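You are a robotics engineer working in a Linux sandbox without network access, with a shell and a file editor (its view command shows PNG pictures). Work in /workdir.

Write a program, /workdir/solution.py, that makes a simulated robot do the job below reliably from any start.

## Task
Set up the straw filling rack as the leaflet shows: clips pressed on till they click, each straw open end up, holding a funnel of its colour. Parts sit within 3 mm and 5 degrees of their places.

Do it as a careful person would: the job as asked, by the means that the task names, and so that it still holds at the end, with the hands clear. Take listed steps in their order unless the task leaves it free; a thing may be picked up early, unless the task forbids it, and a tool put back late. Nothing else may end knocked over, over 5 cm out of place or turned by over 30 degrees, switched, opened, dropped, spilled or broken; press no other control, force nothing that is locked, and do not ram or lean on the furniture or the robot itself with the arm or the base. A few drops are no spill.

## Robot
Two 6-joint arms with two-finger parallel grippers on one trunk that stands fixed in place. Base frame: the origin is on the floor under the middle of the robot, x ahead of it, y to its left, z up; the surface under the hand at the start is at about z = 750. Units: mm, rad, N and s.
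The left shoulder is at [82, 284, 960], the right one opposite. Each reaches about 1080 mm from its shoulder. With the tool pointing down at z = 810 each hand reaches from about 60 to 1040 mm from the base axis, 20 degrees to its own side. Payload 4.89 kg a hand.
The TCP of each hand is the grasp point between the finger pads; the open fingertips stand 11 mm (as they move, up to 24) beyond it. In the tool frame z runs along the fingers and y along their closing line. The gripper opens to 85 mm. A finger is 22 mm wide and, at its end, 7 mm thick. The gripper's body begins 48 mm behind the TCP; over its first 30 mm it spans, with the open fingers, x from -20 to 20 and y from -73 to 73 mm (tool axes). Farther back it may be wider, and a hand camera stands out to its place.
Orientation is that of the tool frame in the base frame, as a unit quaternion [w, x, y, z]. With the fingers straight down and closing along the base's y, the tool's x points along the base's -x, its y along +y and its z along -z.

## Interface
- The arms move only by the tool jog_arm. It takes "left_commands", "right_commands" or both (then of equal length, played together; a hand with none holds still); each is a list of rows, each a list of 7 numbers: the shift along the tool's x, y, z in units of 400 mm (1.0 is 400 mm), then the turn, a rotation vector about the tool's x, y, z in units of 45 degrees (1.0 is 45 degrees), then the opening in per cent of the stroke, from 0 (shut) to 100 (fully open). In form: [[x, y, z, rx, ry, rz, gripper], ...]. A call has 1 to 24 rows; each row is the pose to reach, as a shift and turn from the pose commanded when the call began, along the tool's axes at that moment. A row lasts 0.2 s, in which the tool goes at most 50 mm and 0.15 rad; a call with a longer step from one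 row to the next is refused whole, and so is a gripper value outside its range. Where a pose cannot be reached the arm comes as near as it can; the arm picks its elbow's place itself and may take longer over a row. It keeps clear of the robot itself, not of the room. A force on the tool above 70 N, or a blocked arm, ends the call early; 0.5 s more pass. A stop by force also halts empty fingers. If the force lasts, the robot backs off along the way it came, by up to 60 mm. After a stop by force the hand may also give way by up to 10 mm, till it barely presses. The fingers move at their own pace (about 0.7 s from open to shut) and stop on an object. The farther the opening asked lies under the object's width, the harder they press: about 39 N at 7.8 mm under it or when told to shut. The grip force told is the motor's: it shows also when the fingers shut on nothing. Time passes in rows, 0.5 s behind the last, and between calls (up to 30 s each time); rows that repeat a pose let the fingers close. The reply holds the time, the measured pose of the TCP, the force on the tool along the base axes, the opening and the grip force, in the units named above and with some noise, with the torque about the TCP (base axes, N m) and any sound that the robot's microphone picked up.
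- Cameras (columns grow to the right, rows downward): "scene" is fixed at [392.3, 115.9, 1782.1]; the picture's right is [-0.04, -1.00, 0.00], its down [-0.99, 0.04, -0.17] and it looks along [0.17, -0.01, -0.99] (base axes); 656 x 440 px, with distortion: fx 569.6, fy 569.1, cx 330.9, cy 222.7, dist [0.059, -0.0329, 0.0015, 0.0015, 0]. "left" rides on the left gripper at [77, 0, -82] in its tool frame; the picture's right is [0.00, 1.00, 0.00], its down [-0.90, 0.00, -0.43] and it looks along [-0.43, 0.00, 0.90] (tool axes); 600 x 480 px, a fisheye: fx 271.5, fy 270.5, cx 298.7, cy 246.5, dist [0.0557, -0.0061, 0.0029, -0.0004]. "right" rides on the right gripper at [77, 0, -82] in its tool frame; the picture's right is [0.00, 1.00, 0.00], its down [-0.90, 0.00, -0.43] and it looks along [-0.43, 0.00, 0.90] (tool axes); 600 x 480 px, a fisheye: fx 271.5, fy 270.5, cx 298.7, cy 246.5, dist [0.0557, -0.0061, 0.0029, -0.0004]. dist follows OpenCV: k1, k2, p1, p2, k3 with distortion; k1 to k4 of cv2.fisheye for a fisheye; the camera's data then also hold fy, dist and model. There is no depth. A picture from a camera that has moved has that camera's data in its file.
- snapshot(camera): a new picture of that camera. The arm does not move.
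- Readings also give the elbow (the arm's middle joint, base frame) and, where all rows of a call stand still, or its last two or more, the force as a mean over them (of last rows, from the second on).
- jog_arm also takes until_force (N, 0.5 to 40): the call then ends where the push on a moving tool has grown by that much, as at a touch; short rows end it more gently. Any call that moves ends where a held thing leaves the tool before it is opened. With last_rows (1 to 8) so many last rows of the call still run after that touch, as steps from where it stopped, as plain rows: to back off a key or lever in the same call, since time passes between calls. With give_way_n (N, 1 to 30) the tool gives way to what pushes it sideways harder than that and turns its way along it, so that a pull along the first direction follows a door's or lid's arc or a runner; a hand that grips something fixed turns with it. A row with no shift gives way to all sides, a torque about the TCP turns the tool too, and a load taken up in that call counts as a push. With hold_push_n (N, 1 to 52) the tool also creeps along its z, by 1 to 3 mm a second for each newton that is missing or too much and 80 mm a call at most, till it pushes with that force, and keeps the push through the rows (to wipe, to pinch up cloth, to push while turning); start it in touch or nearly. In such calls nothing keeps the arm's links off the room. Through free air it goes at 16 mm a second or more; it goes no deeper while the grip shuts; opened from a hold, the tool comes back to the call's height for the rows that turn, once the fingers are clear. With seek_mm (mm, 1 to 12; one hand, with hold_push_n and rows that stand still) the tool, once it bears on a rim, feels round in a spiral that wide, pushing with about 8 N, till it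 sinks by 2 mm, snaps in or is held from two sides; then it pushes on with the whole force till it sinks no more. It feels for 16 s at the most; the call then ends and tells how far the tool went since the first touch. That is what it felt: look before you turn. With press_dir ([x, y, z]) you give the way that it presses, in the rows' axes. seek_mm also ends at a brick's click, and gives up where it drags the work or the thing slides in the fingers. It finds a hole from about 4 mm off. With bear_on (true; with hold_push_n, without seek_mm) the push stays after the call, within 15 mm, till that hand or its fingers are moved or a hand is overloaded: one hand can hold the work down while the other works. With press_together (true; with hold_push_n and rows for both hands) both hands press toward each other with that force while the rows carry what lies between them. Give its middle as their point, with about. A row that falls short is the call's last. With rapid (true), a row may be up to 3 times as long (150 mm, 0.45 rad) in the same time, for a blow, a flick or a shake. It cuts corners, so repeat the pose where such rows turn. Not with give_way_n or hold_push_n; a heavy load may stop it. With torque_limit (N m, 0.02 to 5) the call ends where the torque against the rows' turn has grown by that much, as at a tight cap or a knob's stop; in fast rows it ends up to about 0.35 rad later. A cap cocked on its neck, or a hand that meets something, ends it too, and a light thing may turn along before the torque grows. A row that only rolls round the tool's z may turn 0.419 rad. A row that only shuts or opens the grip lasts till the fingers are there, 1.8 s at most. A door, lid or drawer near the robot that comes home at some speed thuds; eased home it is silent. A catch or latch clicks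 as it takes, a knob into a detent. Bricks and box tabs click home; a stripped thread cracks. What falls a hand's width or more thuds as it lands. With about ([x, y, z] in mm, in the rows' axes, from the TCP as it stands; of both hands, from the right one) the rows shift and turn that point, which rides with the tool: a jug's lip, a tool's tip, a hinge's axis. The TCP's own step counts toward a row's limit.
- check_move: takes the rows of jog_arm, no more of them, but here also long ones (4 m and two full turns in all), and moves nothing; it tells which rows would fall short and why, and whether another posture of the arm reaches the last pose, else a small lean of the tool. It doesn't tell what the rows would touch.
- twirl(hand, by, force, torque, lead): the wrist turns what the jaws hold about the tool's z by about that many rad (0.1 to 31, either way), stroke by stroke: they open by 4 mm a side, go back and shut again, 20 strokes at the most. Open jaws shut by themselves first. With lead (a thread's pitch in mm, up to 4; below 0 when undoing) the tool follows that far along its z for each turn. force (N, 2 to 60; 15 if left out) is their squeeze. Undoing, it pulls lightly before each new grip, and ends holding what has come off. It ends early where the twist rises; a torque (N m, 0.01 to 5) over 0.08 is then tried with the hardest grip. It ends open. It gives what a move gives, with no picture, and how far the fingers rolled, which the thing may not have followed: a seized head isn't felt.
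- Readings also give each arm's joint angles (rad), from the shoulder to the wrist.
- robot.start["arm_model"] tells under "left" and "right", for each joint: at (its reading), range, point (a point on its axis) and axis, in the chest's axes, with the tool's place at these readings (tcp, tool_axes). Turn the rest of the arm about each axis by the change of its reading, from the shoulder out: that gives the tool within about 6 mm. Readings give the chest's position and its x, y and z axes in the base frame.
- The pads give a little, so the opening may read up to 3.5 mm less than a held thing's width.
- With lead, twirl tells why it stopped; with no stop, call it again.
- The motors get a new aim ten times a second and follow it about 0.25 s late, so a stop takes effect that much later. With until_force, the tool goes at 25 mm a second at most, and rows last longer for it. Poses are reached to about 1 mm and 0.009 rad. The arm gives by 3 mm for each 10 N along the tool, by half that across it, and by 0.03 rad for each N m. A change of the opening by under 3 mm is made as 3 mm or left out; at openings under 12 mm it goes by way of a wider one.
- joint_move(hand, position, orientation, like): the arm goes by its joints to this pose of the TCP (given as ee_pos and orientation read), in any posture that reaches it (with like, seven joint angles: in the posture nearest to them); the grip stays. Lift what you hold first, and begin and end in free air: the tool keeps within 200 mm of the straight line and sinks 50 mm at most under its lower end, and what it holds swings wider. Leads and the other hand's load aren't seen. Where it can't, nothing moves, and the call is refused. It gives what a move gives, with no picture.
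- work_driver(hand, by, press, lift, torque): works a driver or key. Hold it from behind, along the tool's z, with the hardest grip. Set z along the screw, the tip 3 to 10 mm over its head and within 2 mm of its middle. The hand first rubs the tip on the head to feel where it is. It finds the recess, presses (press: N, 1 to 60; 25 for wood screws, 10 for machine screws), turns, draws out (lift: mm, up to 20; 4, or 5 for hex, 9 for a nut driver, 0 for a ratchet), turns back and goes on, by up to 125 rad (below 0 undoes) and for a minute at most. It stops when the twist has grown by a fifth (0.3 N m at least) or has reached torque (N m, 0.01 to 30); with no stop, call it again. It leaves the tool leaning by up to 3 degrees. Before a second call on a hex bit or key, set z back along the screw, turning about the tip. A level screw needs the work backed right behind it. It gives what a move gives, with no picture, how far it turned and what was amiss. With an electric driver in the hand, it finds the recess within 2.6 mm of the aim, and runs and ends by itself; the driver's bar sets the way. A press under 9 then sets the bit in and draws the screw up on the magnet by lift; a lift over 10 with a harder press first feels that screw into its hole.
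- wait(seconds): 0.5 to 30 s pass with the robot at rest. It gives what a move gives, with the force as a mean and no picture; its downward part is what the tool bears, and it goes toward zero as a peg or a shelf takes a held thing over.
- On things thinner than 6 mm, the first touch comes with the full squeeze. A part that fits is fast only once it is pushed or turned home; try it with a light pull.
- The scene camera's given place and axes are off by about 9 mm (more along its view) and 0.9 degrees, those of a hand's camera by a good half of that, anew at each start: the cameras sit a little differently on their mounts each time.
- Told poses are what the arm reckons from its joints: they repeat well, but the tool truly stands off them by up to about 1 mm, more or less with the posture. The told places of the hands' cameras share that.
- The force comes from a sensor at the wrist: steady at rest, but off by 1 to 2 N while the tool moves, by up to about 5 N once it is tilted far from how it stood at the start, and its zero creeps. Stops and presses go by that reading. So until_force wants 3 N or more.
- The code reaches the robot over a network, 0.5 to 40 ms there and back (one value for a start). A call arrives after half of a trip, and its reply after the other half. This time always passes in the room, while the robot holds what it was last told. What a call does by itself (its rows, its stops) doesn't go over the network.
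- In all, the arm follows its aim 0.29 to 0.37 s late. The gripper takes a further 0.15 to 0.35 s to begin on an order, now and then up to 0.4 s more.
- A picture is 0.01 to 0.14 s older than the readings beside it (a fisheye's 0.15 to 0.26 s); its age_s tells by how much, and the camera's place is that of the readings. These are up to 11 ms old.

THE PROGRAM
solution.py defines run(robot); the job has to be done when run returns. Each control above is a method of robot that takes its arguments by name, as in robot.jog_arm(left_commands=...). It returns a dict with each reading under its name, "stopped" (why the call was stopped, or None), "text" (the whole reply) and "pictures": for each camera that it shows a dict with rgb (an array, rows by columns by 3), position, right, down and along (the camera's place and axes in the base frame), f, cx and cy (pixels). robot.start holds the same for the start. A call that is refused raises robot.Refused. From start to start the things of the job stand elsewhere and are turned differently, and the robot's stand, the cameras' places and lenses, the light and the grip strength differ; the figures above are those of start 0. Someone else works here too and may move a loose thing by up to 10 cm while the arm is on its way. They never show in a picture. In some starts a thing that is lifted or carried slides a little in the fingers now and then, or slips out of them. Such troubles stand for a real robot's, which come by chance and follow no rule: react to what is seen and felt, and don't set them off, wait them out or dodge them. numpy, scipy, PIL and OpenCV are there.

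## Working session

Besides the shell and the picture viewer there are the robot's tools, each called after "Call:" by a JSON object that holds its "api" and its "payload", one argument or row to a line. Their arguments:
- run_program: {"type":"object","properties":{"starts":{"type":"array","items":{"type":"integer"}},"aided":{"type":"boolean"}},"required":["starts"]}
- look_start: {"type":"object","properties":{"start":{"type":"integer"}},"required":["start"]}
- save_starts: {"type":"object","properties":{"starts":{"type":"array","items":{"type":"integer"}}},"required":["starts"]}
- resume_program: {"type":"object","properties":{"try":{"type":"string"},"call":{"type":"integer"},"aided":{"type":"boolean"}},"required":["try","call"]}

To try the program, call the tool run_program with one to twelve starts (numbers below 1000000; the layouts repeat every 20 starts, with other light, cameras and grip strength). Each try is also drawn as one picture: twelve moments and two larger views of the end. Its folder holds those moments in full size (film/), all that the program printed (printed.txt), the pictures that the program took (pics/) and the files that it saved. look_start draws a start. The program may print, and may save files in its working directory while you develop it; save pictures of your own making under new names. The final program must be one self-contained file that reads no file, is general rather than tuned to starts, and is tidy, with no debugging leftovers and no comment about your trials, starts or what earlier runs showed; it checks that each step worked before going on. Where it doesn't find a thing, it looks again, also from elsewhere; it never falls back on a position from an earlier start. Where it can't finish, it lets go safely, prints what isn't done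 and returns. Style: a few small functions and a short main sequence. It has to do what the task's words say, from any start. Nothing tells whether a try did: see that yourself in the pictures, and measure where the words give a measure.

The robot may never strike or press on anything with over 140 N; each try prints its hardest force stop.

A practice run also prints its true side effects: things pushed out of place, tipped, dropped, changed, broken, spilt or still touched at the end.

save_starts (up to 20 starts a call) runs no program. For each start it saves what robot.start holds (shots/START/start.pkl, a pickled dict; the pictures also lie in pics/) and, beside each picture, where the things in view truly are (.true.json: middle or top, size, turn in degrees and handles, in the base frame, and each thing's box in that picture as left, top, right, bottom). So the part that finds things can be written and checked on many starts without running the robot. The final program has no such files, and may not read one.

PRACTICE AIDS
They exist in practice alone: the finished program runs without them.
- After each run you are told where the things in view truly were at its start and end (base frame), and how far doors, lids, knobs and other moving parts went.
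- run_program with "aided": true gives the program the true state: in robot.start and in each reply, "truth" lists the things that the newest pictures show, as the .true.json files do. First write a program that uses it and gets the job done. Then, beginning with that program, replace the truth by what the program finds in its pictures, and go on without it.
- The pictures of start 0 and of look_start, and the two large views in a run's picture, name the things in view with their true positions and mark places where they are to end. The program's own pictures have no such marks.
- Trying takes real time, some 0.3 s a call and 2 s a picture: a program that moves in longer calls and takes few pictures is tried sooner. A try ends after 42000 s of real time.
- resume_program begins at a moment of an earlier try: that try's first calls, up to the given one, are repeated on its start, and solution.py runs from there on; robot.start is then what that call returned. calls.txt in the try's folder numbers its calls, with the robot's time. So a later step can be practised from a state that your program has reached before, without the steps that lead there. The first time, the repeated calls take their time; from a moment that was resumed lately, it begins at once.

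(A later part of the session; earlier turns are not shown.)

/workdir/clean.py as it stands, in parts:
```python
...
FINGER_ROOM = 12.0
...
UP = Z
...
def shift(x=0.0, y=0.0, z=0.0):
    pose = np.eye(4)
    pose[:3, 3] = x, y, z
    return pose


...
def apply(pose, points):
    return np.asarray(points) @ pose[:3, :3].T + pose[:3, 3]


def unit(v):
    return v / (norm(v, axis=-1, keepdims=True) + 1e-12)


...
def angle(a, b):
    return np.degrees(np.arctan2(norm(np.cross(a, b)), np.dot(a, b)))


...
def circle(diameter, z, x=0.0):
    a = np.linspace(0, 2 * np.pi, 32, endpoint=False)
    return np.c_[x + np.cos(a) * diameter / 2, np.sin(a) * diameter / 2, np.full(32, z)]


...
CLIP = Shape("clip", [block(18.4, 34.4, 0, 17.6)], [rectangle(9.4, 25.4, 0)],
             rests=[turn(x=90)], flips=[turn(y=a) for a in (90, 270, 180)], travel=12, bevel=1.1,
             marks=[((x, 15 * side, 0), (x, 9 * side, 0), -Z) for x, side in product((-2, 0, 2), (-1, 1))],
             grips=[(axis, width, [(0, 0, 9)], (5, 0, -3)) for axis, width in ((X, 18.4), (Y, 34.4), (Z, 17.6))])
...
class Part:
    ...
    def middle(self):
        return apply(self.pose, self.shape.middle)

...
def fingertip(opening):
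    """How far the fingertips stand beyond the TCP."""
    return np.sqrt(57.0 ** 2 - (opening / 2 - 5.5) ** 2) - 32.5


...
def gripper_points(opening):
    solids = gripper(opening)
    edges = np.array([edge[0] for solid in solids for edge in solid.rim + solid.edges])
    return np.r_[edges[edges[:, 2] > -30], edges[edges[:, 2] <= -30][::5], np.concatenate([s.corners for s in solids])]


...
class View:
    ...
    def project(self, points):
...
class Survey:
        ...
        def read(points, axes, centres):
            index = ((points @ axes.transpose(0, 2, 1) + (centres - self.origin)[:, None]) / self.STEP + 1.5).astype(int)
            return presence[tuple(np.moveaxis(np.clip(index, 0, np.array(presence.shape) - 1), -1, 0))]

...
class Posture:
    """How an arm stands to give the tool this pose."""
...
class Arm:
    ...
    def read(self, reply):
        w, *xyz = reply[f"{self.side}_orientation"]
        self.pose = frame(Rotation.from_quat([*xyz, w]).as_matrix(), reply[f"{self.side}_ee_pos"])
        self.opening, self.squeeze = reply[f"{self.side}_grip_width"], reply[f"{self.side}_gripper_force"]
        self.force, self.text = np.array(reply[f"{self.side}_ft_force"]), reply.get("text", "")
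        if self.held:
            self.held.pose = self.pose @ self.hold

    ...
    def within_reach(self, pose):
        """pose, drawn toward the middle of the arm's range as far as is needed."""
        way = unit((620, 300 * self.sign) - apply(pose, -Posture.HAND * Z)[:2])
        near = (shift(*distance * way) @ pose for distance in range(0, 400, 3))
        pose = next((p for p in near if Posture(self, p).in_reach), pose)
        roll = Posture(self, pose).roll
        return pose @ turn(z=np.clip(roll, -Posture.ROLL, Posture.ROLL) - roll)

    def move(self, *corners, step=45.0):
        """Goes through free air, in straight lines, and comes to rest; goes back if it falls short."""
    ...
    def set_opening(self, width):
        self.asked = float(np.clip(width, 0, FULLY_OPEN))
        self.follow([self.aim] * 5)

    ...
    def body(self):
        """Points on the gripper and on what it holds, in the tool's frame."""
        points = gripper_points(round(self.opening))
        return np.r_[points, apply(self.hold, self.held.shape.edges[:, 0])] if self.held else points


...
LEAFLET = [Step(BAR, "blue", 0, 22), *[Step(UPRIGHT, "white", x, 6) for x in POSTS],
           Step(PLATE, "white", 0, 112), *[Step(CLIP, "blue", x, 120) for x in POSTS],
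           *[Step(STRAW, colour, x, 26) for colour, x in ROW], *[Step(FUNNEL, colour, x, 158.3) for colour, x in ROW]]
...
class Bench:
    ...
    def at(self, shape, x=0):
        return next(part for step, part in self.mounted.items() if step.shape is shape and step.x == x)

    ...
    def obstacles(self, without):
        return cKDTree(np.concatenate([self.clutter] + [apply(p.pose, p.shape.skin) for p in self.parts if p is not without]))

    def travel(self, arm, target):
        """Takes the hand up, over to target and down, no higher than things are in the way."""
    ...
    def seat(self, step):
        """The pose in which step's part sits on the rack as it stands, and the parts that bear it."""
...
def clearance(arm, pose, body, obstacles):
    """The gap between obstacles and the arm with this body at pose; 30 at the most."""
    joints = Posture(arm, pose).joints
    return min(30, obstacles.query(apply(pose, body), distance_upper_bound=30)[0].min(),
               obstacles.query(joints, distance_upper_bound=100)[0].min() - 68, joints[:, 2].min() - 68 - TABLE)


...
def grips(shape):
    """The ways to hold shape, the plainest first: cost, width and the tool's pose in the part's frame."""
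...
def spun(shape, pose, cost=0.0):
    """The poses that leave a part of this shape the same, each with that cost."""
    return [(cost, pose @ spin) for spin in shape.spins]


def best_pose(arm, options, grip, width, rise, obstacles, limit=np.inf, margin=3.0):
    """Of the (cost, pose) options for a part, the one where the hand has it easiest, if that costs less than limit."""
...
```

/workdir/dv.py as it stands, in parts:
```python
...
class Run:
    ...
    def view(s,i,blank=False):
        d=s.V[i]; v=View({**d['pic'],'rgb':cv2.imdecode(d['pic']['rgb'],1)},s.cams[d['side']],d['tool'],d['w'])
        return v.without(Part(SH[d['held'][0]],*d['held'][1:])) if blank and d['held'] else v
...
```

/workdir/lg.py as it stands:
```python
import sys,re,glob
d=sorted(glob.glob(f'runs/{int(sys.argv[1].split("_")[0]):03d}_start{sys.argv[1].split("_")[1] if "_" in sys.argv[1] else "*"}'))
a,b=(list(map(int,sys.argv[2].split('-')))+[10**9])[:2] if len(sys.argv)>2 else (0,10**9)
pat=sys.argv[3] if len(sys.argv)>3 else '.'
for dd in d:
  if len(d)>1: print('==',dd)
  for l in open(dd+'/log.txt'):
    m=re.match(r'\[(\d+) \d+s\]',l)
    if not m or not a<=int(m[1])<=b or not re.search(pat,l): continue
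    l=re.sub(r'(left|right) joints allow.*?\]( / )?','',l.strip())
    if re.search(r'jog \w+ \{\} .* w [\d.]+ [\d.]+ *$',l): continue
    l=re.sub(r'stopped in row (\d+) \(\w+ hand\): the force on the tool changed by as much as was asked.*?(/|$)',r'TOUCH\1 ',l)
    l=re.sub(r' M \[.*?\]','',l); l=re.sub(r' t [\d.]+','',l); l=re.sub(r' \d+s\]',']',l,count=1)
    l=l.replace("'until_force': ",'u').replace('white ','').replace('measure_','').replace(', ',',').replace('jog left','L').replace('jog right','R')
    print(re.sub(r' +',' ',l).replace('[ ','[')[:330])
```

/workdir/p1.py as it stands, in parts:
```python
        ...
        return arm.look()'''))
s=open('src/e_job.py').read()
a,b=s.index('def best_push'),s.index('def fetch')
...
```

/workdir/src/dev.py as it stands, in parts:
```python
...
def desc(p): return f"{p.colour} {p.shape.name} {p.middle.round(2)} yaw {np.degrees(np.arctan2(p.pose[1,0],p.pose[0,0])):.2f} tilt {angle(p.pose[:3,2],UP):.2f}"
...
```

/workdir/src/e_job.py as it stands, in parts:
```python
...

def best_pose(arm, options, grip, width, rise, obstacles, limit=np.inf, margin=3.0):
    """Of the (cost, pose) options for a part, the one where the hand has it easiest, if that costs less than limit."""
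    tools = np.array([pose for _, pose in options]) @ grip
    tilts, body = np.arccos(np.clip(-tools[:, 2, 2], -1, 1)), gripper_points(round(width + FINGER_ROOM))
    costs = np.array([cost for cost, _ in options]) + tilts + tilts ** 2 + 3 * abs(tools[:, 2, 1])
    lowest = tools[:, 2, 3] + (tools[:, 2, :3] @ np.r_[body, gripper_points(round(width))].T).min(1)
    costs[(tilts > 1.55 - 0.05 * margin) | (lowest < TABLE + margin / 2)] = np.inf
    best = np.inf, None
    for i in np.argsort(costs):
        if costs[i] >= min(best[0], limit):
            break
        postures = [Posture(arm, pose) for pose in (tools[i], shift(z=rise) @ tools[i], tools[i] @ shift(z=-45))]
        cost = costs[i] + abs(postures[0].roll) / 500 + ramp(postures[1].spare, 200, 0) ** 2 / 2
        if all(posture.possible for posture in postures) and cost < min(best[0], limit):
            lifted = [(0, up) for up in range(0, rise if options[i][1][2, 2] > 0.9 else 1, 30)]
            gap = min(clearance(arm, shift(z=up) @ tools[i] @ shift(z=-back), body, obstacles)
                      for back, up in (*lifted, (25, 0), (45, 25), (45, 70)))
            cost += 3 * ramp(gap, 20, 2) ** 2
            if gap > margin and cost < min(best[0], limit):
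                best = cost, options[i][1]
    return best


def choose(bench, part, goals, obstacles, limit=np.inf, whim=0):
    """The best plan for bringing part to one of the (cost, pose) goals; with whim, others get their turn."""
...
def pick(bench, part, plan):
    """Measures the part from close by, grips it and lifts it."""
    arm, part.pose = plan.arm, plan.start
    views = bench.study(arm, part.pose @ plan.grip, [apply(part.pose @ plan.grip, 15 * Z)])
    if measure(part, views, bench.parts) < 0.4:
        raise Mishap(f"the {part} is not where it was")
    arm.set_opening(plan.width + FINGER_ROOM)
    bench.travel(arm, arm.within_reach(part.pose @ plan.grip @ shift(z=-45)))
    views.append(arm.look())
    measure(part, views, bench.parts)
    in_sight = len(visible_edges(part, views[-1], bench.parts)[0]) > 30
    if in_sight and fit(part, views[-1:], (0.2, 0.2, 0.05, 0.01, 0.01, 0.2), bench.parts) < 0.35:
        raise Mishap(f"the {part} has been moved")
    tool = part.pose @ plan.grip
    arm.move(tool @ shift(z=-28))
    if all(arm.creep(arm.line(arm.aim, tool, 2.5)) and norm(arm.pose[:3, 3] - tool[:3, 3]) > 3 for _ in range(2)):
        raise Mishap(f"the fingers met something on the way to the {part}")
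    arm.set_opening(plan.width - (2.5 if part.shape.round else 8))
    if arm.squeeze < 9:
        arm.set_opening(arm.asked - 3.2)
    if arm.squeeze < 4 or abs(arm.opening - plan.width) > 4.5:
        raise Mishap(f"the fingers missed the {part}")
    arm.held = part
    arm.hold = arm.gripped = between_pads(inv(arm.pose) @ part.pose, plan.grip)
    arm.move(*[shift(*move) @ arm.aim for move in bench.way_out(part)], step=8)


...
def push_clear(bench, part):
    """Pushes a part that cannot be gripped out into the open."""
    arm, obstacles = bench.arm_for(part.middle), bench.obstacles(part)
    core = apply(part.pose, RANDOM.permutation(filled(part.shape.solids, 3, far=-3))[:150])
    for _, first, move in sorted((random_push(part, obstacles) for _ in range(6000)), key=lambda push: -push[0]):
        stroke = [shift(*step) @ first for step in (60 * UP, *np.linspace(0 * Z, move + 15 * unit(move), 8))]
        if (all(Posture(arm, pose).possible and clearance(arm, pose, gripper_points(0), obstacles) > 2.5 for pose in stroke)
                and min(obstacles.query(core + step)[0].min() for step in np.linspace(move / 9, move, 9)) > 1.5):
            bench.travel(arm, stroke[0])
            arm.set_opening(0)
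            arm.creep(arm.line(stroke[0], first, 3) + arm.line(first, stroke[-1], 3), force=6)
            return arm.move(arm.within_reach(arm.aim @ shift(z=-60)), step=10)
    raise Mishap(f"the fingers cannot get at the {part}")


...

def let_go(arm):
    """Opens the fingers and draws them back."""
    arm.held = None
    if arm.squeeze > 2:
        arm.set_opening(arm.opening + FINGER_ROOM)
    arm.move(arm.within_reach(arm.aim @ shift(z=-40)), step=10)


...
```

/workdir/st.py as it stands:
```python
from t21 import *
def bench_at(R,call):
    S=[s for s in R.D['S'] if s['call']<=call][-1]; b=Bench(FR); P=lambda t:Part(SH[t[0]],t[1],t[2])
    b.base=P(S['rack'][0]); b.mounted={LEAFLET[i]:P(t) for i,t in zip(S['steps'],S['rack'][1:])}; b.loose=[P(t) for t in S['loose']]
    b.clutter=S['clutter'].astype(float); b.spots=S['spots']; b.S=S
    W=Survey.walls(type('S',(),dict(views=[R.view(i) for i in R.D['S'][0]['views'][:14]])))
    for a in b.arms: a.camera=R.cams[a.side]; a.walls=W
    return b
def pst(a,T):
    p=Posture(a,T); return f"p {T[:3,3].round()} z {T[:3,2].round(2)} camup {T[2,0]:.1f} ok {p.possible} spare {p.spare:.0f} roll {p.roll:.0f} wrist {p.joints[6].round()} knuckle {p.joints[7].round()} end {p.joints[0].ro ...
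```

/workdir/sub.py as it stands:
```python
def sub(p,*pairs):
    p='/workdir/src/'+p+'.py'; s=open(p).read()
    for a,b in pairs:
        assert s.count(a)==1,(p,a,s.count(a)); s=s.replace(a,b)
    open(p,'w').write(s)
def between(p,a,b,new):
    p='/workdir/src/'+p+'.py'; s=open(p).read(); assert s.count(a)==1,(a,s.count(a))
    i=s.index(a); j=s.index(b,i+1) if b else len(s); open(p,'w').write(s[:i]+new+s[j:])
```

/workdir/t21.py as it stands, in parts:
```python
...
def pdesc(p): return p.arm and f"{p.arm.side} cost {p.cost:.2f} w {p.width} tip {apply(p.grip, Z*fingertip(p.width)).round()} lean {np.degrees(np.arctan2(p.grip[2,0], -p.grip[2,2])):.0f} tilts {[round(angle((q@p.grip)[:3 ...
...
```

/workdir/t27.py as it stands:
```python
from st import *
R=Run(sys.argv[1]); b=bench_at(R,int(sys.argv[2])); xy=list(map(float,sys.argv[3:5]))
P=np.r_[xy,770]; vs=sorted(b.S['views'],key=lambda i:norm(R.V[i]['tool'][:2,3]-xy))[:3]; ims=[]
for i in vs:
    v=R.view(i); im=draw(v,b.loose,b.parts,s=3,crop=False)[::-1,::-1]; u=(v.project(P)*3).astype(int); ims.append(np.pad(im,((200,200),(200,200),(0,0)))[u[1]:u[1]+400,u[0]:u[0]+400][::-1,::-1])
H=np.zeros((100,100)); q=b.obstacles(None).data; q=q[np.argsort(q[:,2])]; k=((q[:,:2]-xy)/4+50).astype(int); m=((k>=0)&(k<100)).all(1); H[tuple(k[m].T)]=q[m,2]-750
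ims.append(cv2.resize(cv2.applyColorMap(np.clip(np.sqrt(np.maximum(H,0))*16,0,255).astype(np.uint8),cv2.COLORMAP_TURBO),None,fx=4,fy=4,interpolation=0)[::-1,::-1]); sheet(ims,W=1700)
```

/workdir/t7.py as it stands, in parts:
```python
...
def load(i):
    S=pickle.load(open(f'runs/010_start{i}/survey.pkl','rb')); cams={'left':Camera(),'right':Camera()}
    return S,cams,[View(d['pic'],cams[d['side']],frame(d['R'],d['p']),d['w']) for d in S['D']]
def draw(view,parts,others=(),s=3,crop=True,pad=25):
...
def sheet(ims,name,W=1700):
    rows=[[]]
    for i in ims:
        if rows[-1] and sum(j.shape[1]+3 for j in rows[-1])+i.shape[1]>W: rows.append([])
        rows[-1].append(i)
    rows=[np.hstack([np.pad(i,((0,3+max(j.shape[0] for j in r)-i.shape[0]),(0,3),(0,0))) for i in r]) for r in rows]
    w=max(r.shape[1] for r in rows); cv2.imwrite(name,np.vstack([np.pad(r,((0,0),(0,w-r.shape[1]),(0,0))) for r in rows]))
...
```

```bash
cd /workdir && cat > t47.py <<'E'
from st import *
R=Run('22_29'); b=bench_at(R,60); b.clutter,L=pickle.load(open('v/s29.pkl','rb')); b.loose=[Part(SH[n],c,T) for n,c,T in L]
part=max((p for p in b.loose if p.shape is CLIP),key=lambda p:p.middle[0])
q=b.clutter; m=(abs(q[:,0]-931)<130)&(abs(q[:,1]+220)<90)
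H=np.zeros((66,46)); np.maximum.at(H,(((q[m,0]-801)/4).astype(int),((q[m,1]+310)/4).astype(int)),q[m,2]-750)
for i,r in list(enumerate(H))[::-2]: print(801+4*i,''.join('%4d'%h if h else '   .' for h in r[::-2]))
E
python3 t47.py; python3 t27.py 22_29 60 931 -220
```

```text
1061    .   .   .   .   .   .   .   .   .   .   .   .   .   .   .   .   .   .   .   .   .   .   .
1053    . 278 278 278 278 278 278 278 278 278 278 278 278 278 278 278 278 278 278 278 278 278 278
1045    . 278 278 278 278 278 278 278 278 278 278 278 278 278 278 278 278 278 278 278 278 278 278
1037    . 278 278 278 278 278 278  34  18  18  18  18  18  18  18  18  18  18  18  18  18  18  18
1029    . 278 278 278 278 278 278  18   2   2   2   2   2   2   2   2   2   2   2   2   2   2   2
1021    . 278 278 278 278 278 278   2   .   .   .   .   .   .   .   .   .   .   .   .   .   .   .
1013    . 278 278 278 278 278 278   .   .   .   .   .   .   .   .   .   .   .   .   .   .   .   .
1005    . 278 278 278 278 278 278   .   .   .   .   .   .   .   .   .   .   .   .   .   .   .   .
997    . 278 278 278 278 278 278   .   .   .   .   .   .   .   .   .   .   .   .   .   .   .   .
989    . 278 278 278 278 278 278   .   .   .   .   .   .   .   .   .   .   .   .   .   .   .   .
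981    . 278 278 278 278 278 278   .   .   .   .   .   .   .   .   .   .   .   .   .   .   .   .
973    . 278 278 278 278 278 274   .   .   .   .   .   .   .   .   .   .   .   .   .   .   .   .
965    . 274 274 274 274 274 258   .   .   .   .   .   .   .   .   .   .   .   .   .   .   .   .
957    . 258 258 258 258 258 242   .   .   .   .   .   .   .   .   .   .   .   .   .   .   .   .
949    . 242 242 242 242 242 226   .   .   .   .   .   .   .   .   .   .   .   .   .   .   .   .
941    . 226 226 226 226 226 210   .   .   .   .   .   .   .   .   .   .   .   .   .   .   .   .
933    . 210 210 210 210 210 194   .   .   .   .   .   .   .   .   .   .   .   .   .   .   .   .
925    . 194 194 194 194 194 178   .   .   .   .   .   .   .   .   .   .   .   .   .   .   .   .
917    . 178 178 178 178 178 162   .   .   .   .   .   .   .   .   .   .   .   .   .   .   .   .
909    . 162 162 162 162 162 146   .   .   .   .   .   .   .   .   .   .   .   .   .   .   .   .
901    . 146 146 146 146 146 130   .   .   .   .   .   .   .   .   .   .   .   .   .   .   .   .
893    . 130 130 130 130 130 114   .   .   .   .   .   .   .   .   .   .   .   .   .   .   .   .
885    . 114 114 114 114 114  98   .   .   .   .   .   .   .   .   .   .   .   .   .   .   .   .
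877    .  98  98  98  98  98  82   .   .   .   .   .   .   .   .   .   .   .   .   .   .   .   .
869    .  82  82  82  82  82  66   .   .   .   .   .   .   .   .   .   .   .   .   .   .   .   .
861    .  66  66  66  66  66  50   .   .   .   .   .   .   .   .   .   .   .   .   .   .   .   .
853    .  50  50  50  50  50  34   .   .   .   .   .   .   .   .   .   .   .   .   .   .   .   .
845    .  34  34  34  34  34  18   .   .   .   .   .   .   .   .   .   .   .   .   .   .   .   .
837    .  18  18  18  18  18   2   .   .   .   .   .   .   .   .   .   .   .   .   .   .   .   .
829    .   2   2   2   2   2   .   .   .   .   .   .   .   .   .   .   .   .   .   .   .   .   .
821    .   .   .   .   .   .   .   .   .   .   .   .   .   .   .   .   .   .   .   .   .   .   .
813    .   .   .   .   .   .   .   .   .   .   .   .   .   .   .   .   .   .   .   .   .   .   .
805    .   .   .   .   .   .   .   .   .   .   .   .   .   .   .   .   .   .   .   .   .   .   .
```

View /workdir/v/a.png

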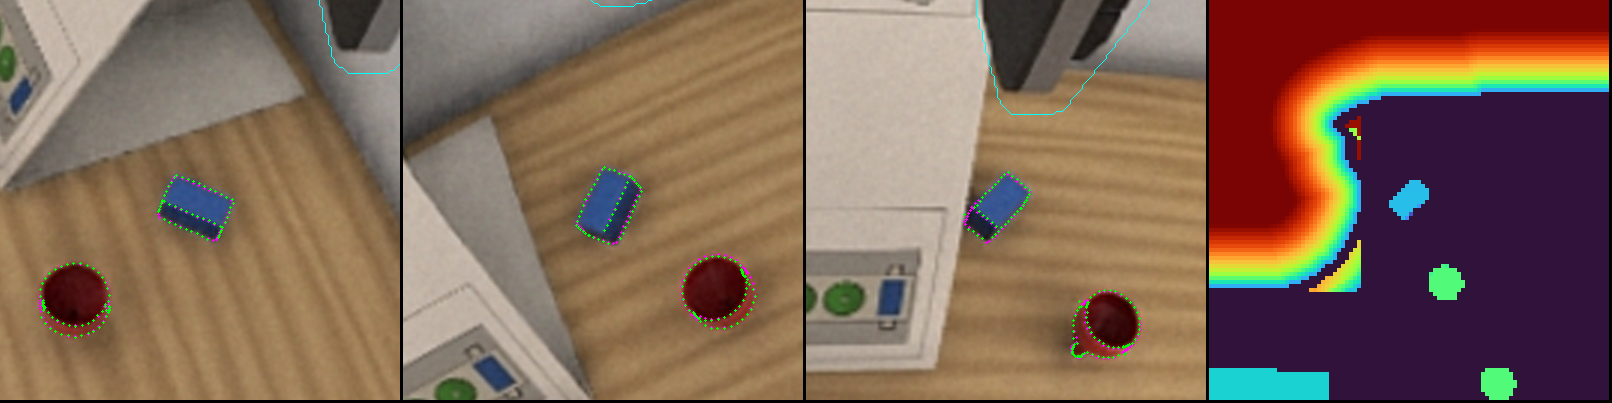

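```bash
cd /workdir && cat > t47.py <<'E'
from st import *
R=Run('22_29'); b=bench_at(R,60); b.clutter,L=pickle.load(open('v/s29.pkl','rb')); b.loose=[Part(SH[n],c,T) for n,c,T in L]
for step in LEAFLET[:4]:
    part=next(p for p in b.loose if p.shape is step.shape); b.loose.remove(part); part.pose=b.seat(step)[0]; b.mounted[step]=part
part=max((p for p in b.loose if p.shape is CLIP),key=lambda p:p.middle[0]); ob=b.obstacles(part); arm=b.arms[1]
part.pose=shift(z=1.2)@part.pose
for cost,w,g in grips(CLIP):
    lean=np.degrees(np.arctan2(g[2,0],-g[2,2]))
    if angle(g[:3,2],-Z)>40: continue
    out=[]
    for _,s in spun(CLIP,part.pose):
        T=s@g; body=gripper_points(round(w+12)); P=apply(T,body); d,i=ob.query(P)
        ps=[Posture(arm,p) for p in (T,shift(z=42)@T,T@shift(z=-45))]
        out.append(f"z{T[:2,2].round(1)} {''.join('TF'[not p.possible] for p in ps)} sp{min(p.spare for p in ps):.0f} r{ps[0].roll:.0f} low{P[:,2].min()-750:.0f} gap{d.min():.0f}@{ob.data[i[d.argmin()]].round()}".replace('  ',' '))
    print(w,apply(g,Z*fingertip(w)).round()[2],*out,[round(best_pose(arm,spun(CLIP,b.seat(s)[0]),g,w,37,ob)[0],1) for s in LEAFLET[4:6]])
E
python3 t47.py | sed 's/np.float64//g'
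```

```text
18.4 4.0 z[-0. -0.] TTT sp16 r-129 low5 gap1@[ 952. -176. 800.] z[-0. -0.] TTT sp16 r51 low5 gap1@[ 952. -176. 800.] [(2.3), (2.3)]
18.4 9.0 z[-0. -0.] TTT sp15 r-129 low10 gap1@[ 952. -176. 808.] z[-0. -0.] TTT sp15 r51 low10 gap1@[ 952. -176. 808.] [(1.1), (1.1)]
18.4 12.0 z[-0. -0.] TTT sp15 r-129 low13 gap1@[ 952. -176. 808.] z[-0. -0.] TTT sp15 r51 low13 gap1@[ 952. -176. 808.] [(0.8), (0.9)]
34.4 4.0 z[-0. -0.] TTT sp16 r141 low6 gap1@[ 908. -176. 796.] z[-0. -0.] TTT sp16 r-39 low6 gap1@[ 908. -176. 796.] [(2.0), (2.0)]
34.4 9.0 z[-0. -0.] TTT sp15 r141 low11 gap1@[ 908. -176. 800.] z[-0. -0.] TTT sp15 r-39 low11 gap1@[ 908. -176. 800.] [(0.9), (0.9)]
34.4 12.0 z[-0. -0.] TTT sp15 r141 low14 gap1@[ 908. -176. 804.] z[-0. -0.] TTT sp15 r-39 low14 gap1@[ 908. -176. 804.] [(0.7), (0.6)]
18.4 4.0 z[-0.1 0.2] FFF sp-20 r-133 low3 gap2@[ 980. -176. 864.] z[ 0.1 -0.2] TTT sp44 r53 low3 gap0@[ 936. -176. 800.] [inf, inf]
18.4 9.0 z[-0.1 0.2] FFF sp-22 r-133 low8 gap2@[ 980. -176. 864.] z[ 0.1 -0.2] TTT sp44 r53 low8 gap0@[ 948. -176. 896.] [(1.8), (1.9)]
18.4 12.0 z[-0.1 0.2] FFF sp-22 r-133 low10 gap2@[1044. -304. 896.] z[ 0.1 -0.2] TTT sp44 r53 low10 gap1@[ 944. -176. 948.] [(1.2), (1.3)]
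34.4 4.0 z[-0.2 -0.1] FFF sp-42 r143 low4 gap1@[ 920. -172. 920.] z[0.2 0.1] TTT sp64 r-41 low4 gap1@[ 900. -176. 804.] [(2.9), (2.8)]
34.4 9.0 z[-0.2 -0.1] FFF sp-44 r144 low8 gap1@[ 980. -176. 856.] z[0.2 0.1] TTT sp64 r-41 low8 gap1@[ 900. -176. 812.] [(1.6), (1.6)]
34.4 12.0 z[-0.2 -0.1] FFF sp-45 r144 low11 gap1@[ 932. -176. 808.] z[0.2 0.1] TTT sp64 r-41 low11 gap1@[ 900. -176. 816.] [(1.1), (1.0)]
18.4 4.0 z[ 0.1 -0.2] TTT sp44 r-127 low3 gap0@[ 936. -176. 800.] z[-0.1 0.2] FFF sp-20 r47 low3 gap1@[ 920. -176. 864.] [inf, inf]
18.4 9.0 z[ 0.1 -0.2] TTT sp44 r-127 low8 gap1@[ 948. -176. 796.] z[-0.1 0.2] FFF sp-22 r47 low8 gap2@[ 920. -176. 868.] [(1.8), (1.9)]
18.4 12.0 z[ 0.1 -0.2] TTT sp44 r-127 low10 gap1@[ 976. -176. 864.] z[-0.1 0.2] FFF sp-22 r47 low10 gap2@[ 896. -148. 880.] [(1.2), (1.3)]
34.4 4.0 z[0.2 0.1] TTT sp64 r139 low4 gap1@[ 900. -176. 804.] z[-0.2 -0.1] FFF sp-42 r-37 low4 gap1@[ 920. -172. 916.] [(2.8), (2.9)]
34.4 9.0 z[0.2 0.1] TTT sp64 r139 low8 gap1@[ 900. -176. 812.] z[-0.2 -0.1] FFF sp-44 r-36 low8 gap1@[ 932. -160. 952.] [(1.6), (1.6)]
34.4 12.0 z[0.2 0.1] TTT sp64 r139 low11 gap1@[ 900. -176. 816.] z[-0.2 -0.1] FFF sp-45 r-36 low11 gap0@[ 920. -176. 868.] [(1.0), (1.0)]
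18.4 4.0 z[-0.3 0.3] FFF sp-59 r-137 low1 gap2@[1044. -304. 868.] z[ 0.3 -0.3] TTT sp68 r54 low1 gap1@[ 940. -176. 784.] [inf, inf]
18.4 9.0 z[-0.3 0.3] FFF sp-61 r-137 low5 gap2@[1044. -308. 820.] z[ 0.3 -0.3] TTT sp68 r54 low5 gap0@[ 904. -176. 824.] [(2.7), (2.8)]
18.4 12.0 z[-0.3 0.3] FFF sp-62 r-137 low8 gap2@[1044. -308. 876.] z[ 0.3 -0.3] TTT sp68 r54 low8 gap1@[ 940. -176. 876.] [(2.1), (2.1)]
34.4 4.0 z[-0.3 -0.3] FFF sp-100 r147 low2 gap1@[ 956. -176. 816.] z[0.3 0.3] TTT sp107 r-41 low2 gap5@[ 892. -176. 812.] [inf, inf]
34.4 9.0 z[-0.3 -0.3] FFF sp-103 r147 low6 gap1@[ 944. -176. 800.] z[0.3 0.3] TTT sp108 r-42 low6 gap7@[ 892. -176. 816.] [(2.7), (2.5)]
34.4 12.0 z[-0.3 -0.3] FFF sp-104 r147 low9 gap1@[ 920. -176. 872.] z[0.3 0.3] TTT sp109 r-42 low9 gap7@[ 892. -176. 816.] [(2.1), (1.8)]
18.4 4.0 z[ 0.3 -0.3] TTT sp68 r-126 low1 gap1@[ 932. -176. 904.] z[-0.3 0.3] FFF sp-59 r43 low1 gap2@[ 920. -176. 880.] [inf, inf]
18.4 9.0 z[ 0.3 -0.3] TTT sp68 r-126 low5 gap1@[ 944. -176. 868.] z[-0.3 0.3] FFF sp-61 r43 low5 gap3@[ 920. -172. 920.] [(2.7), (2.8)]
18.4 12.0 z[ 0.3 -0.3] TTT sp68 r-126 low8 gap1@[ 936. -176. 792.] z[-0.3 0.3] FFF sp-62 r43 low8 gap2@[ 916. -172. 908.] [(2.0), (2.1)]
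34.4 4.0 z[0.3 0.3] TTT sp107 r139 low2 gap2@[ 948. -176. 880.] z[-0.3 -0.3] FFF sp-100 r-33 low2 gap1@[ 952. -176. 812.] [inf, inf]
34.4 9.0 z[0.3 0.3] TTT sp108 r138 low6 gap2@[ 944. -176. 884.] z[-0.3 -0.3] FFF sp-103 r-33 low6 gap1@[ 944. -176. 800.] [(2.5), (2.5)]
34.4 12.0 z[0.3 0.3] TTT sp109 r138 low9 gap2@[ 964. -176. 892.] z[-0.3 -0.3] FFF sp-104 r-33 low9 gap1@[ 944. -176. 800.] [(1.8), (1.9)]
18.4 5.0 z[-0.4 0.4] FFF sp-99 r-142 low-1 gap1@[1044. -276. 932.] z[ 0.4 -0.4] TTT sp85 r54 low-1 gap0@[ 948. -176. 788.] [inf, inf]
18.4 9.0 z[-0.4 0.4] FFF sp-101 r-142 low3 gap2@[1044. -284. 888.] z[ 0.4 -0.4] TTT sp86 r54 low3 gap1@[ 912. -176. 788.] [(3.8), (3.8)]
18.4 11.0 z[-0.4 0.4] FFF sp-103 r-142 low6 gap1@[1044. -304. 888.] z[ 0.4 -0.4] TTT sp86 r54 low6 gap1@[ 892. -120. 868.] [(3.1), (3.1)]
34.4 5.0 z[-0.4 -0.4] FFF sp-157 r152 low-0 gap0@[ 904. -176. 800.] z[0.4 0.4] TTT sp141 r-40 low-0 gap6@[ 845. -273. 793.] [inf, inf]
34.4 9.0 z[-0.4 -0.4] FFF sp-160 r152 low4 gap1@[ 908. -176. 800.] z[0.4 0.4] TTT sp143 r-41 low4 gap11@[ 841. -271. 793.] [(3.7), (3.5)]
34.4 11.0 z[-0.4 -0.4] FFF sp-162 r152 low6 gap1@[1040. -176. 908.] z[0.4 0.4] TTT sp145 r-41 low6 gap14@[ 840. -270. 793.] [(3.1), (2.8)]
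18.4 5.0 z[ 0.4 -0.4] TTT sp85 r-126 low-1 gap0@[ 948. -176. 788.] z[-0.4 0.4] FFF sp-99 r38 low-1 gap1@[1044. -280. 896.] [inf, inf]
18.4 9.0 z[ 0.4 -0.4] TTT sp86 r-126 low3 gap1@[ 892. -120. 868.] z[-0.4 0.4] FFF sp-101 r38 low3 gap1@[1044. -336. 908.] [(3.7), (3.9)]
18.4 11.0 z[ 0.4 -0.4] TTT sp86 r-126 low6 gap1@[ 912. -176. 792.] z[-0.4 0.4] FFF sp-103 r38 low6 gap2@[1044. -284. 888.] [(3.0), (3.2)]
34.4 5.0 z[0.4 0.4] TTT sp141 r140 low-0 gap8@[ 940. -176. 896.] z[-0.4 -0.4] FFF sp-157 r-28 low-0 gap0@[ 904. -176. 800.] [inf, inf]
34.4 9.0 z[0.4 0.4] TTT sp143 r139 low4 gap9@[ 936. -176. 900.] z[-0.4 -0.4] FFF sp-160 r-28 low4 gap1@[1040. -176. 908.] [(3.5), (3.7)]
34.4 11.0 z[0.4 0.4] TTT sp145 r139 low6 gap11@[ 936. -176. 900.] z[-0.4 -0.4] FFF sp-162 r-28 low6 gap1@[ 944. -176. 788.] [(2.8), (3.0)]
```

```bash
cd /workdir && cat > p2.py <<'E'
from sub import *
sub('e_job',
('''def best_pose(''','''def way_back(arm, tool, body, obstacles):
    """The gap and the direction in which the hand leaves tool: along the fingers or, if that is tight, upward."""
    ways = -tool[:3, 2], unit(UP - tool[2, 1] * tool[:3, 1])
    gaps = [min(clearance(arm, shift(*back * way + up * UP) @ tool, body, obstacles)
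                for back, up in ((22, 0), (45, 0), (45, 30), (45, 70))) for way in ways]
    return max(zip(gaps, ways), key=lambda pair: min(pair[0], 10))


def best_pose('''),
('''            lifted = [(0, up) for up in range(0, rise if options[i][1][2, 2] > 0.9 else 1, 30)]
            gap = min(clearance(arm, shift(z=up) @ tools[i] @ shift(z=-back), body, obstacles)
                      for back, up in (*lifted, (25, 0), (45, 25), (45, 70)))
''','''            lifted = [shift(z=up) @ tools[i] for up in range(0, rise if options[i][1][2, 2] > 0.9 else 1, 30)]
            gap = min(way_back(arm, tools[i], body, obstacles)[0], *(clearance(arm, pose, body, obstacles) for pose in lifted))
'''),
('''    bench.travel(arm, arm.within_reach(part.pose @ plan.grip @ shift(z=-45)))
''','''    _, back = way_back(arm, part.pose @ plan.grip, arm.body(), bench.obstacles(part))
    bench.travel(arm, arm.within_reach(shift(*45 * back) @ part.pose @ plan.grip))
'''),
('''    arm.move(tool @ shift(z=-28))
''','''    arm.move(shift(*28 * back) @ tool)
'''),
('''        stroke = [shift(*step) @ first for step in (60 * UP, *np.linspace(0 * Z, move + 15 * unit(move), 8))]
''','''        steps = *np.linspace(60 * UP, 10 * UP, 6), *np.linspace(0 * Z, move + 15 * unit(move), 12)
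        stroke = [shift(*step) @ first for step in steps]
'''),
('''            return arm.move(arm.within_reach(arm.aim @ shift(z=-60)), step=10)
''','''            return draw_back(arm, obstacles)
'''),
('''def let_go(arm):
    """Opens the fingers and draws them back."""
    arm.held = None
    if arm.squeeze > 2:
        arm.set_opening(arm.opening + FINGER_ROOM)
    arm.move(arm.within_reach(arm.aim @ shift(z=-40)), step=10)
''','''def draw_back(arm, obstacles):
    _, back = way_back(arm, arm.aim, arm.body(), obstacles)
    arm.move(arm.within_reach(shift(*40 * back) @ arm.aim), step=10)


def let_go(bench, arm):
    """Opens the fingers and draws them back."""
    obstacles, arm.held = bench.obstacles(arm.held), None
    if arm.squeeze > 2:
        arm.set_opening(arm.opening + FINGER_ROOM)
    draw_back(arm, obstacles)
'''))
s=open('src/e_job.py').read().replace('let_go(arm)','let_go(bench, arm)'); open('src/e_job.py','w').write(s)
E
python3 p2.py; cat > t47.py <<'E'
from st import *
R=Run('22_29'); b=bench_at(R,60); b.clutter,L=pickle.load(open('v/s29.pkl','rb')); b.loose=[Part(SH[n],c,T) for n,c,T in L]
T=np.eye(4); T[:3]=[[-0.007,-0.924,0.382,559.125],[-0.993,-0.04,-0.114,-44.13],[0.121,-0.38,-0.917,839.304]]; print(pst(b.arms[0],T))
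for step in LEAFLET[:4]:
    part=next(p for p in b.loose if p.shape is step.shape); b.loose.remove(part); part.pose=b.seat(step)[0]; b.mounted[step]=part
part=max((p for p in b.loose if p.shape is CLIP),key=lambda p:p.middle[0]); ob=b.obstacles(part)
for step in LEAFLET[4:6]: print(b.seat(step)[0][:3,3],pdesc(choose(b,part,spun(CLIP,b.seat(step)[0]),ob)))
log=[]
b.travel=lambda arm,T: log.append(arm.side)
for a in b.arms:
    a.set_opening=lambda w:0; a.move=lambda *a,**k:0
    a.creep=lambda P,force: log.append((apply(min(P,key=lambda T:round(T[2,3],1)),Z*fingertip(0)).round().tolist(),apply(P[-1],Z*fingertip(0)).round().tolist(),P[-1][:3,2].round(2).tolist(),P[-1][:3,1].round(2).tolist()))
for i in range(3):
    try: push_clear(b,part)
    except Mishap as m: log.append(m)
print(log)
E
python3 t47.py; grep -E "^\[33[0-3] " runs/025_start58/log.txt | cut -c1-600; grep -h "joints allow" runs/024_start60/log.txt | head -3 | cut -c1-700
```

```text
p [559. -44. 839.] z [ 0.38 -0.11 -0.92] camup 0.1 ok True spare 314 roll -124 wrist [ 467.  -17. 1061.] knuckle [ 390.   35. 1023.] end [ 465.  146. 1023.]
[329.13   0.75 869.73] None
[592.91 -10.18 869.73] None
['right', ([917.0, -263.0, 756.0], [926.0, -219.0, 756.0], [-0.07, 0.22, -0.97], [0.6, 0.79, 0.14]), Mishap('the fingers cannot get at the blue clip'), Mishap('the fingers cannot get at the blue clip')]
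[333 4140s] MISHAP the left arm fell short of its aim
[333 4140s] SHORT left [[-0.007, -0.924, 0.382, 559.125], [-0.993, -0.04, -0.114, -44.13], [0.121, -0.38, -0.917, 839.304]]
```

```bash
cd /workdir && cat > t49.py <<'E'
from st import *
R=Run('22_29'); b=bench_at(R,60); b.clutter,L=pickle.load(open('v/s29.pkl','rb')); b.loose=[Part(SH[n],c,T) for n,c,T in L]
part=max((p for p in b.loose if p.shape is CLIP),key=lambda p:p.middle[0]); ob=b.obstacles(part); arm=b.arms[1]
part.pose=shift(z=1.2)@part.pose
print([desc(p) for p in b.loose if norm(p.middle-part.middle)<220])
for cost,w,g in grips(CLIP):
    if not 20<angle(g[:3,2],-Z)<50 or w<30 or apply(g,Z*fingertip(w))[2]<10: continue
    for _,s in spun(CLIP,part.pose):
        T=s@g; body=gripper_points(round(w+12))
        if T[0,2]<0: continue
        print(pst(arm,T))
        for up in (0,22,45,75,115):
            P=apply(shift(z=up)@T,body); d,i=ob.query(P); J=Posture(arm,shift(z=up)@T).joints; dj,ij=ob.query(J)
            print('   ',up,'%.0f'%d.min(),ob.data[i[d.argmin()]].round(),body[d.argmin()].round(),'joint %.0f'%(dj.min()-68),J[dj.argmin()].round(),ob.data[ij[dj.argmin()]].round())
E
python3 t49.py
```

```text
['blue clip [ 931.62 -219.96  758.99] yaw -136.44 tilt 0.01', 'red funnel [ 847.58 -256.81  771.44] yaw 81.62 tilt 0.01', 'yellow funnel [ 747.05 -308.74  771.35] yaw -88.35 tilt 0.01']
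p [ 924. -227.  783.] z [ 0.29  0.28 -0.91] camup -0.4 ok True spare 111 roll -42 wrist [ 853. -295. 1004.] knuckle [ 757. -294.  974.] end [ 756. -428.  974.]
    0 7 [ 892. -176.  816.] [-20.  55. -28.] joint -28 [ 689. -427. 1015.] [ 660. -424.  988.]
    22 7 [ 892. -176.  840.] [-20.  55. -28.] joint -13 [ 688. -427. 1035.] [ 660. -424.  988.]
    45 9 [ 892. -176.  856.] [-18.  54. -26.] joint 5 [ 686. -427. 1056.] [ 660. -424.  988.]
    75 16 [ 904. -176.  880.] [-15.  50. -19.] joint 29 [ 685. -427. 1082.] [ 660. -424.  988.]
    115 17 [ 916. -176.  884.] [-11.  30.  22.] joint 62 [ 756. -428. 1089.] [ 724. -504.  988.]
p [ 924. -227.  783.] z [ 0.29  0.28 -0.91] camup 0.4 ok True spare 111 roll 138 wrist [ 853. -295. 1004.] knuckle [ 757. -294.  974.] end [ 756. -428.  974.]
    0 2 [ 964. -176.  892.] [104.  -8. -74.] joint -28 [ 689. -427. 1015.] [ 660. -424.  988.]
    22 2 [ 944. -176.  908.] [ 87. -22. -74.] joint -13 [ 688. -427. 1035.] [ 660. -424.  988.]
    45 2 [ 948. -176.  968.] [ 105.  -22. -106.] joint 5 [ 686. -427. 1056.] [ 660. -424.  988.]
    75 1 [ 952. -172.  984.] [104. -22. -91.] joint 29 [ 685. -427. 1082.] [ 660. -424.  988.]
    115 3 [ 968. -176. 1008.] [104.  -8. -74.] joint 62 [ 756. -428. 1089.] [ 724. -504.  988.]
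p [ 920. -231.  780.] z [ 0.43  0.41 -0.81] camup -0.6 ok True spare 145 roll -41 wrist [ 817. -329.  976.] knuckle [ 728. -324.  932.] end [ 720. -457.  932.]
    0 14 [ 840. -270.  793.] [ 60.  22. -74.] joint -44 [ 720. -457.  932.] [ 704. -440.  932.]
    22 15 [ 884. -176.  836.] [-20.  55. -28.] joint -43 [ 720. -457.  954.] [ 704. -440.  948.]
    45 18 [ 888. -176.  848.] [-15.  51. -21.] joint -32 [ 720. -457.  977.] [ 696. -432.  972.]
    75 18 [ 916. -176.  844.] [-11.  30.  22.] joint -19 [ 720. -457. 1007.] [ 696. -432.  972.]
    115 18 [ 916. -176.  884.] [-11.  30.  22.] joint 7 [ 720. -457. 1047.] [ 724. -504.  988.]
p [ 920. -231.  780.] z [ 0.43  0.41 -0.81] camup 0.6 ok True spare 145 roll 139 wrist [ 817. -329.  976.] knuckle [ 728. -324.  932.] end [ 720. -457.  932.]
    0 11 [ 936. -176.  900.] [104. -22. -74.] joint -44 [ 720. -457.  932.] [ 704. -440.  932.]
    22 11 [ 936. -176.  924.] [104. -22. -74.] joint -43 [ 720. -457.  954.] [ 704. -440.  948.]
    45 11 [ 936. -176.  944.] [104. -22. -74.] joint -32 [ 720. -457.  977.] [ 696. -432.  972.]
    75 18 [ 916. -176.  844.] [ 11. -30.  22.] joint -19 [ 720. -457. 1007.] [ 696. -432.  972.]
    115 18 [ 916. -176.  884.] [ 11. -30.  22.] joint 7 [ 720. -457. 1047.] [ 724. -504.  988.]
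p [ 917. -233.  777.] z [ 0.54  0.51 -0.67] camup -0.7 ok True spare 165 roll -38 wrist [ 787. -357.  939.] knuckle [ 707. -349.  880.] end [ 693. -483.  880.]
    0 3 [ 862. -250.  793.] [ 20.  25. -48.] joint -56 [ 700. -416.  880.] [ 700. -428.  880.]
    22 18 [ 840. -270.  793.] [ 60.  22. -74.] joint -56 [ 700. -416.  902.] [ 700. -428.  904.]
    45 20 [ 912. -176.  816.] [-11.  30.  22.] joint -56 [ 700. -416.  925.] [ 700. -428.  924.]
    75 20 [ 912. -176.  844.] [-11.  30.  22.] joint -52 [ 700. -416.  955.] [ 696. -432.  956.]
    115 20 [ 912. -176.  884.] [-11.  30.  22.] joint -40 [ 700. -416.  995.] [ 696. -432.  972.]
p [ 917. -233.  777.] z [ 0.54  0.51 -0.67] camup 0.7 ok True spare 165 roll 142 wrist [ 787. -357.  939.] knuckle [ 707. -349.  880.] end [ 693. -483.  880.]
    0 3 [ 860. -250.  793.] [-21. -27. -52.] joint -56 [ 700. -416.  880.] [ 700. -428.  880.]
    22 20 [ 912. -176.  792.] [ 11. -30.  22.] joint -56 [ 700. -416.  902.] [ 700. -428.  904.]
    45 20 [ 912. -176.  816.] [ 11. -30.  22.] joint -56 [ 700. -416.  925.] [ 700. -428.  924.]
    75 20 [ 912. -176.  844.] [ 11. -30.  22.] joint -52 [ 700. -416.  955.] [ 696. -432.  956.]
    115 20 [ 912. -176.  884.] [ 11. -30.  22.] joint -40 [ 700. -416.  995.] [ 696. -432.  972.]
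```

```bash
cd /workdir && python3 lg.py 22_29 493-575 "pick|until|MISHAP|stopped" | cut -c1-200;  python3 lg.py 23_49 480-495 "pick|until|MISHAP|stopped" | cut -c1-200; cat > t50.py <<'E'
from st import *
R=Run('23_49'); ims=[]
idx=[i for i,v in enumerate(R.V) if 478<v['call']<495]
for i in idx:
    v=R.view(i); im=draw(v,[],s=1.3,crop=False,marks=False)[::-1,::-1].copy()
    for y,col in ((-176,(0,0,255)),(-166,(0,255,0))):
        for t in np.linspace(0,270,28):
            for P in ((836+t*.577,y,750+t),(836+t*.6,y,750)):
                u=v.project(np.array(P)); cv2.circle(im,tuple((u*1.3).astype(int).tolist()),1,col,-1)
    ims.append(im[::-1,::-1]); print(i,R.V[i]['call'],v.tool[:3,3].round(),v.tool[:2,0].round(2))
sheet(ims[:4],W=1600)
E
python3 t50.py
```

```text
[498] fit#87 pick [180,181] 0.88 blue clip [931.32 -219.91 758.14] yaw -136.91 tilt 0.01 d [0.15 -0.03 -1.18 -0. -0.01 -0.69]
[501] fit#88 pick [180,181,182] 0.85 blue clip [931.33 -220.37 758.74] yaw -136.89 tilt 0.00 d [0.01 -0.47 0.6 0. -0. 0.02]
[501] fit#89 pick [182] 0.85 blue clip [931.3 -220.46 758.74] yaw -136.90 tilt 0.00 d [-0.03 -0.09 -0. 0. -0. -0. ]
[503] R {u4.0} [931.9,-219.9,789.6] F [-0.8,-0.5,-0.1] w 30.7 0.0 TOUCH10 
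[503] MISHAP the fingers met something on the way to the blue clip
[564] fit#98 pick [205,206] 0.82 blue clip [931.26 -219.78 757.75] yaw -136.86 tilt 0.01 d [-0.24 0.21 -1.6 -0. -0.01 0.32]
[567] fit#99 pick [205,206,207] 0.88 blue clip [931.12 -220.01 758.34] yaw -136.61 tilt 0.01 d [-0.14 -0.23 0.6 -0.01 -0. 0.25]
[567] fit#100 pick [207] 0.88 blue clip [931. -220.03 758.35] yaw -136.60 tilt 0.01 d [-0.12 -0.01 0. -0. -0. 0. ]
[569] R {u4.0} [932.0,-220.3,783.3] F [-1.2,-0.1,1.0] w 29.9 0.0
[485] fit#620 pick [170,171] 0.76 blue clip [932.19 -220.18 759.51] yaw -136.81 tilt 0.00 d [0.55 -0. -0.27 0.01 -0.03 -0.2 ]
[488] fit#621 pick [170,171,172] 0.81 blue clip [932.19 -219.88 759.17] yaw -136.77 tilt 0.01 d [0. 0.3 -0.34 -0.01 -0.01 0.05]
[488] fit#622 pick [172] 0.90 blue clip [932.18 -219.8 759.17] yaw -136.77 tilt 0.01 d [-0.01 0.08 0. -0. -0. -0.01]
[490] R {u4.0} [932.2,-219.7,786.4] F [-0.3,0.3,0.2] w 30.4 0.0
169 480 [276.  23. 967.] [-0.04 -1.  ]
170 483 [ 902. -189.  977.] [ 0.69 -0.73]
171 485 [ 878. -243.  857.] [ 0.69 -0.73]
172 488 [ 932. -220.  832.] [ 0.69 -0.73]
173 493 [ 932. -220.  826.] [ 0.69 -0.73]
```

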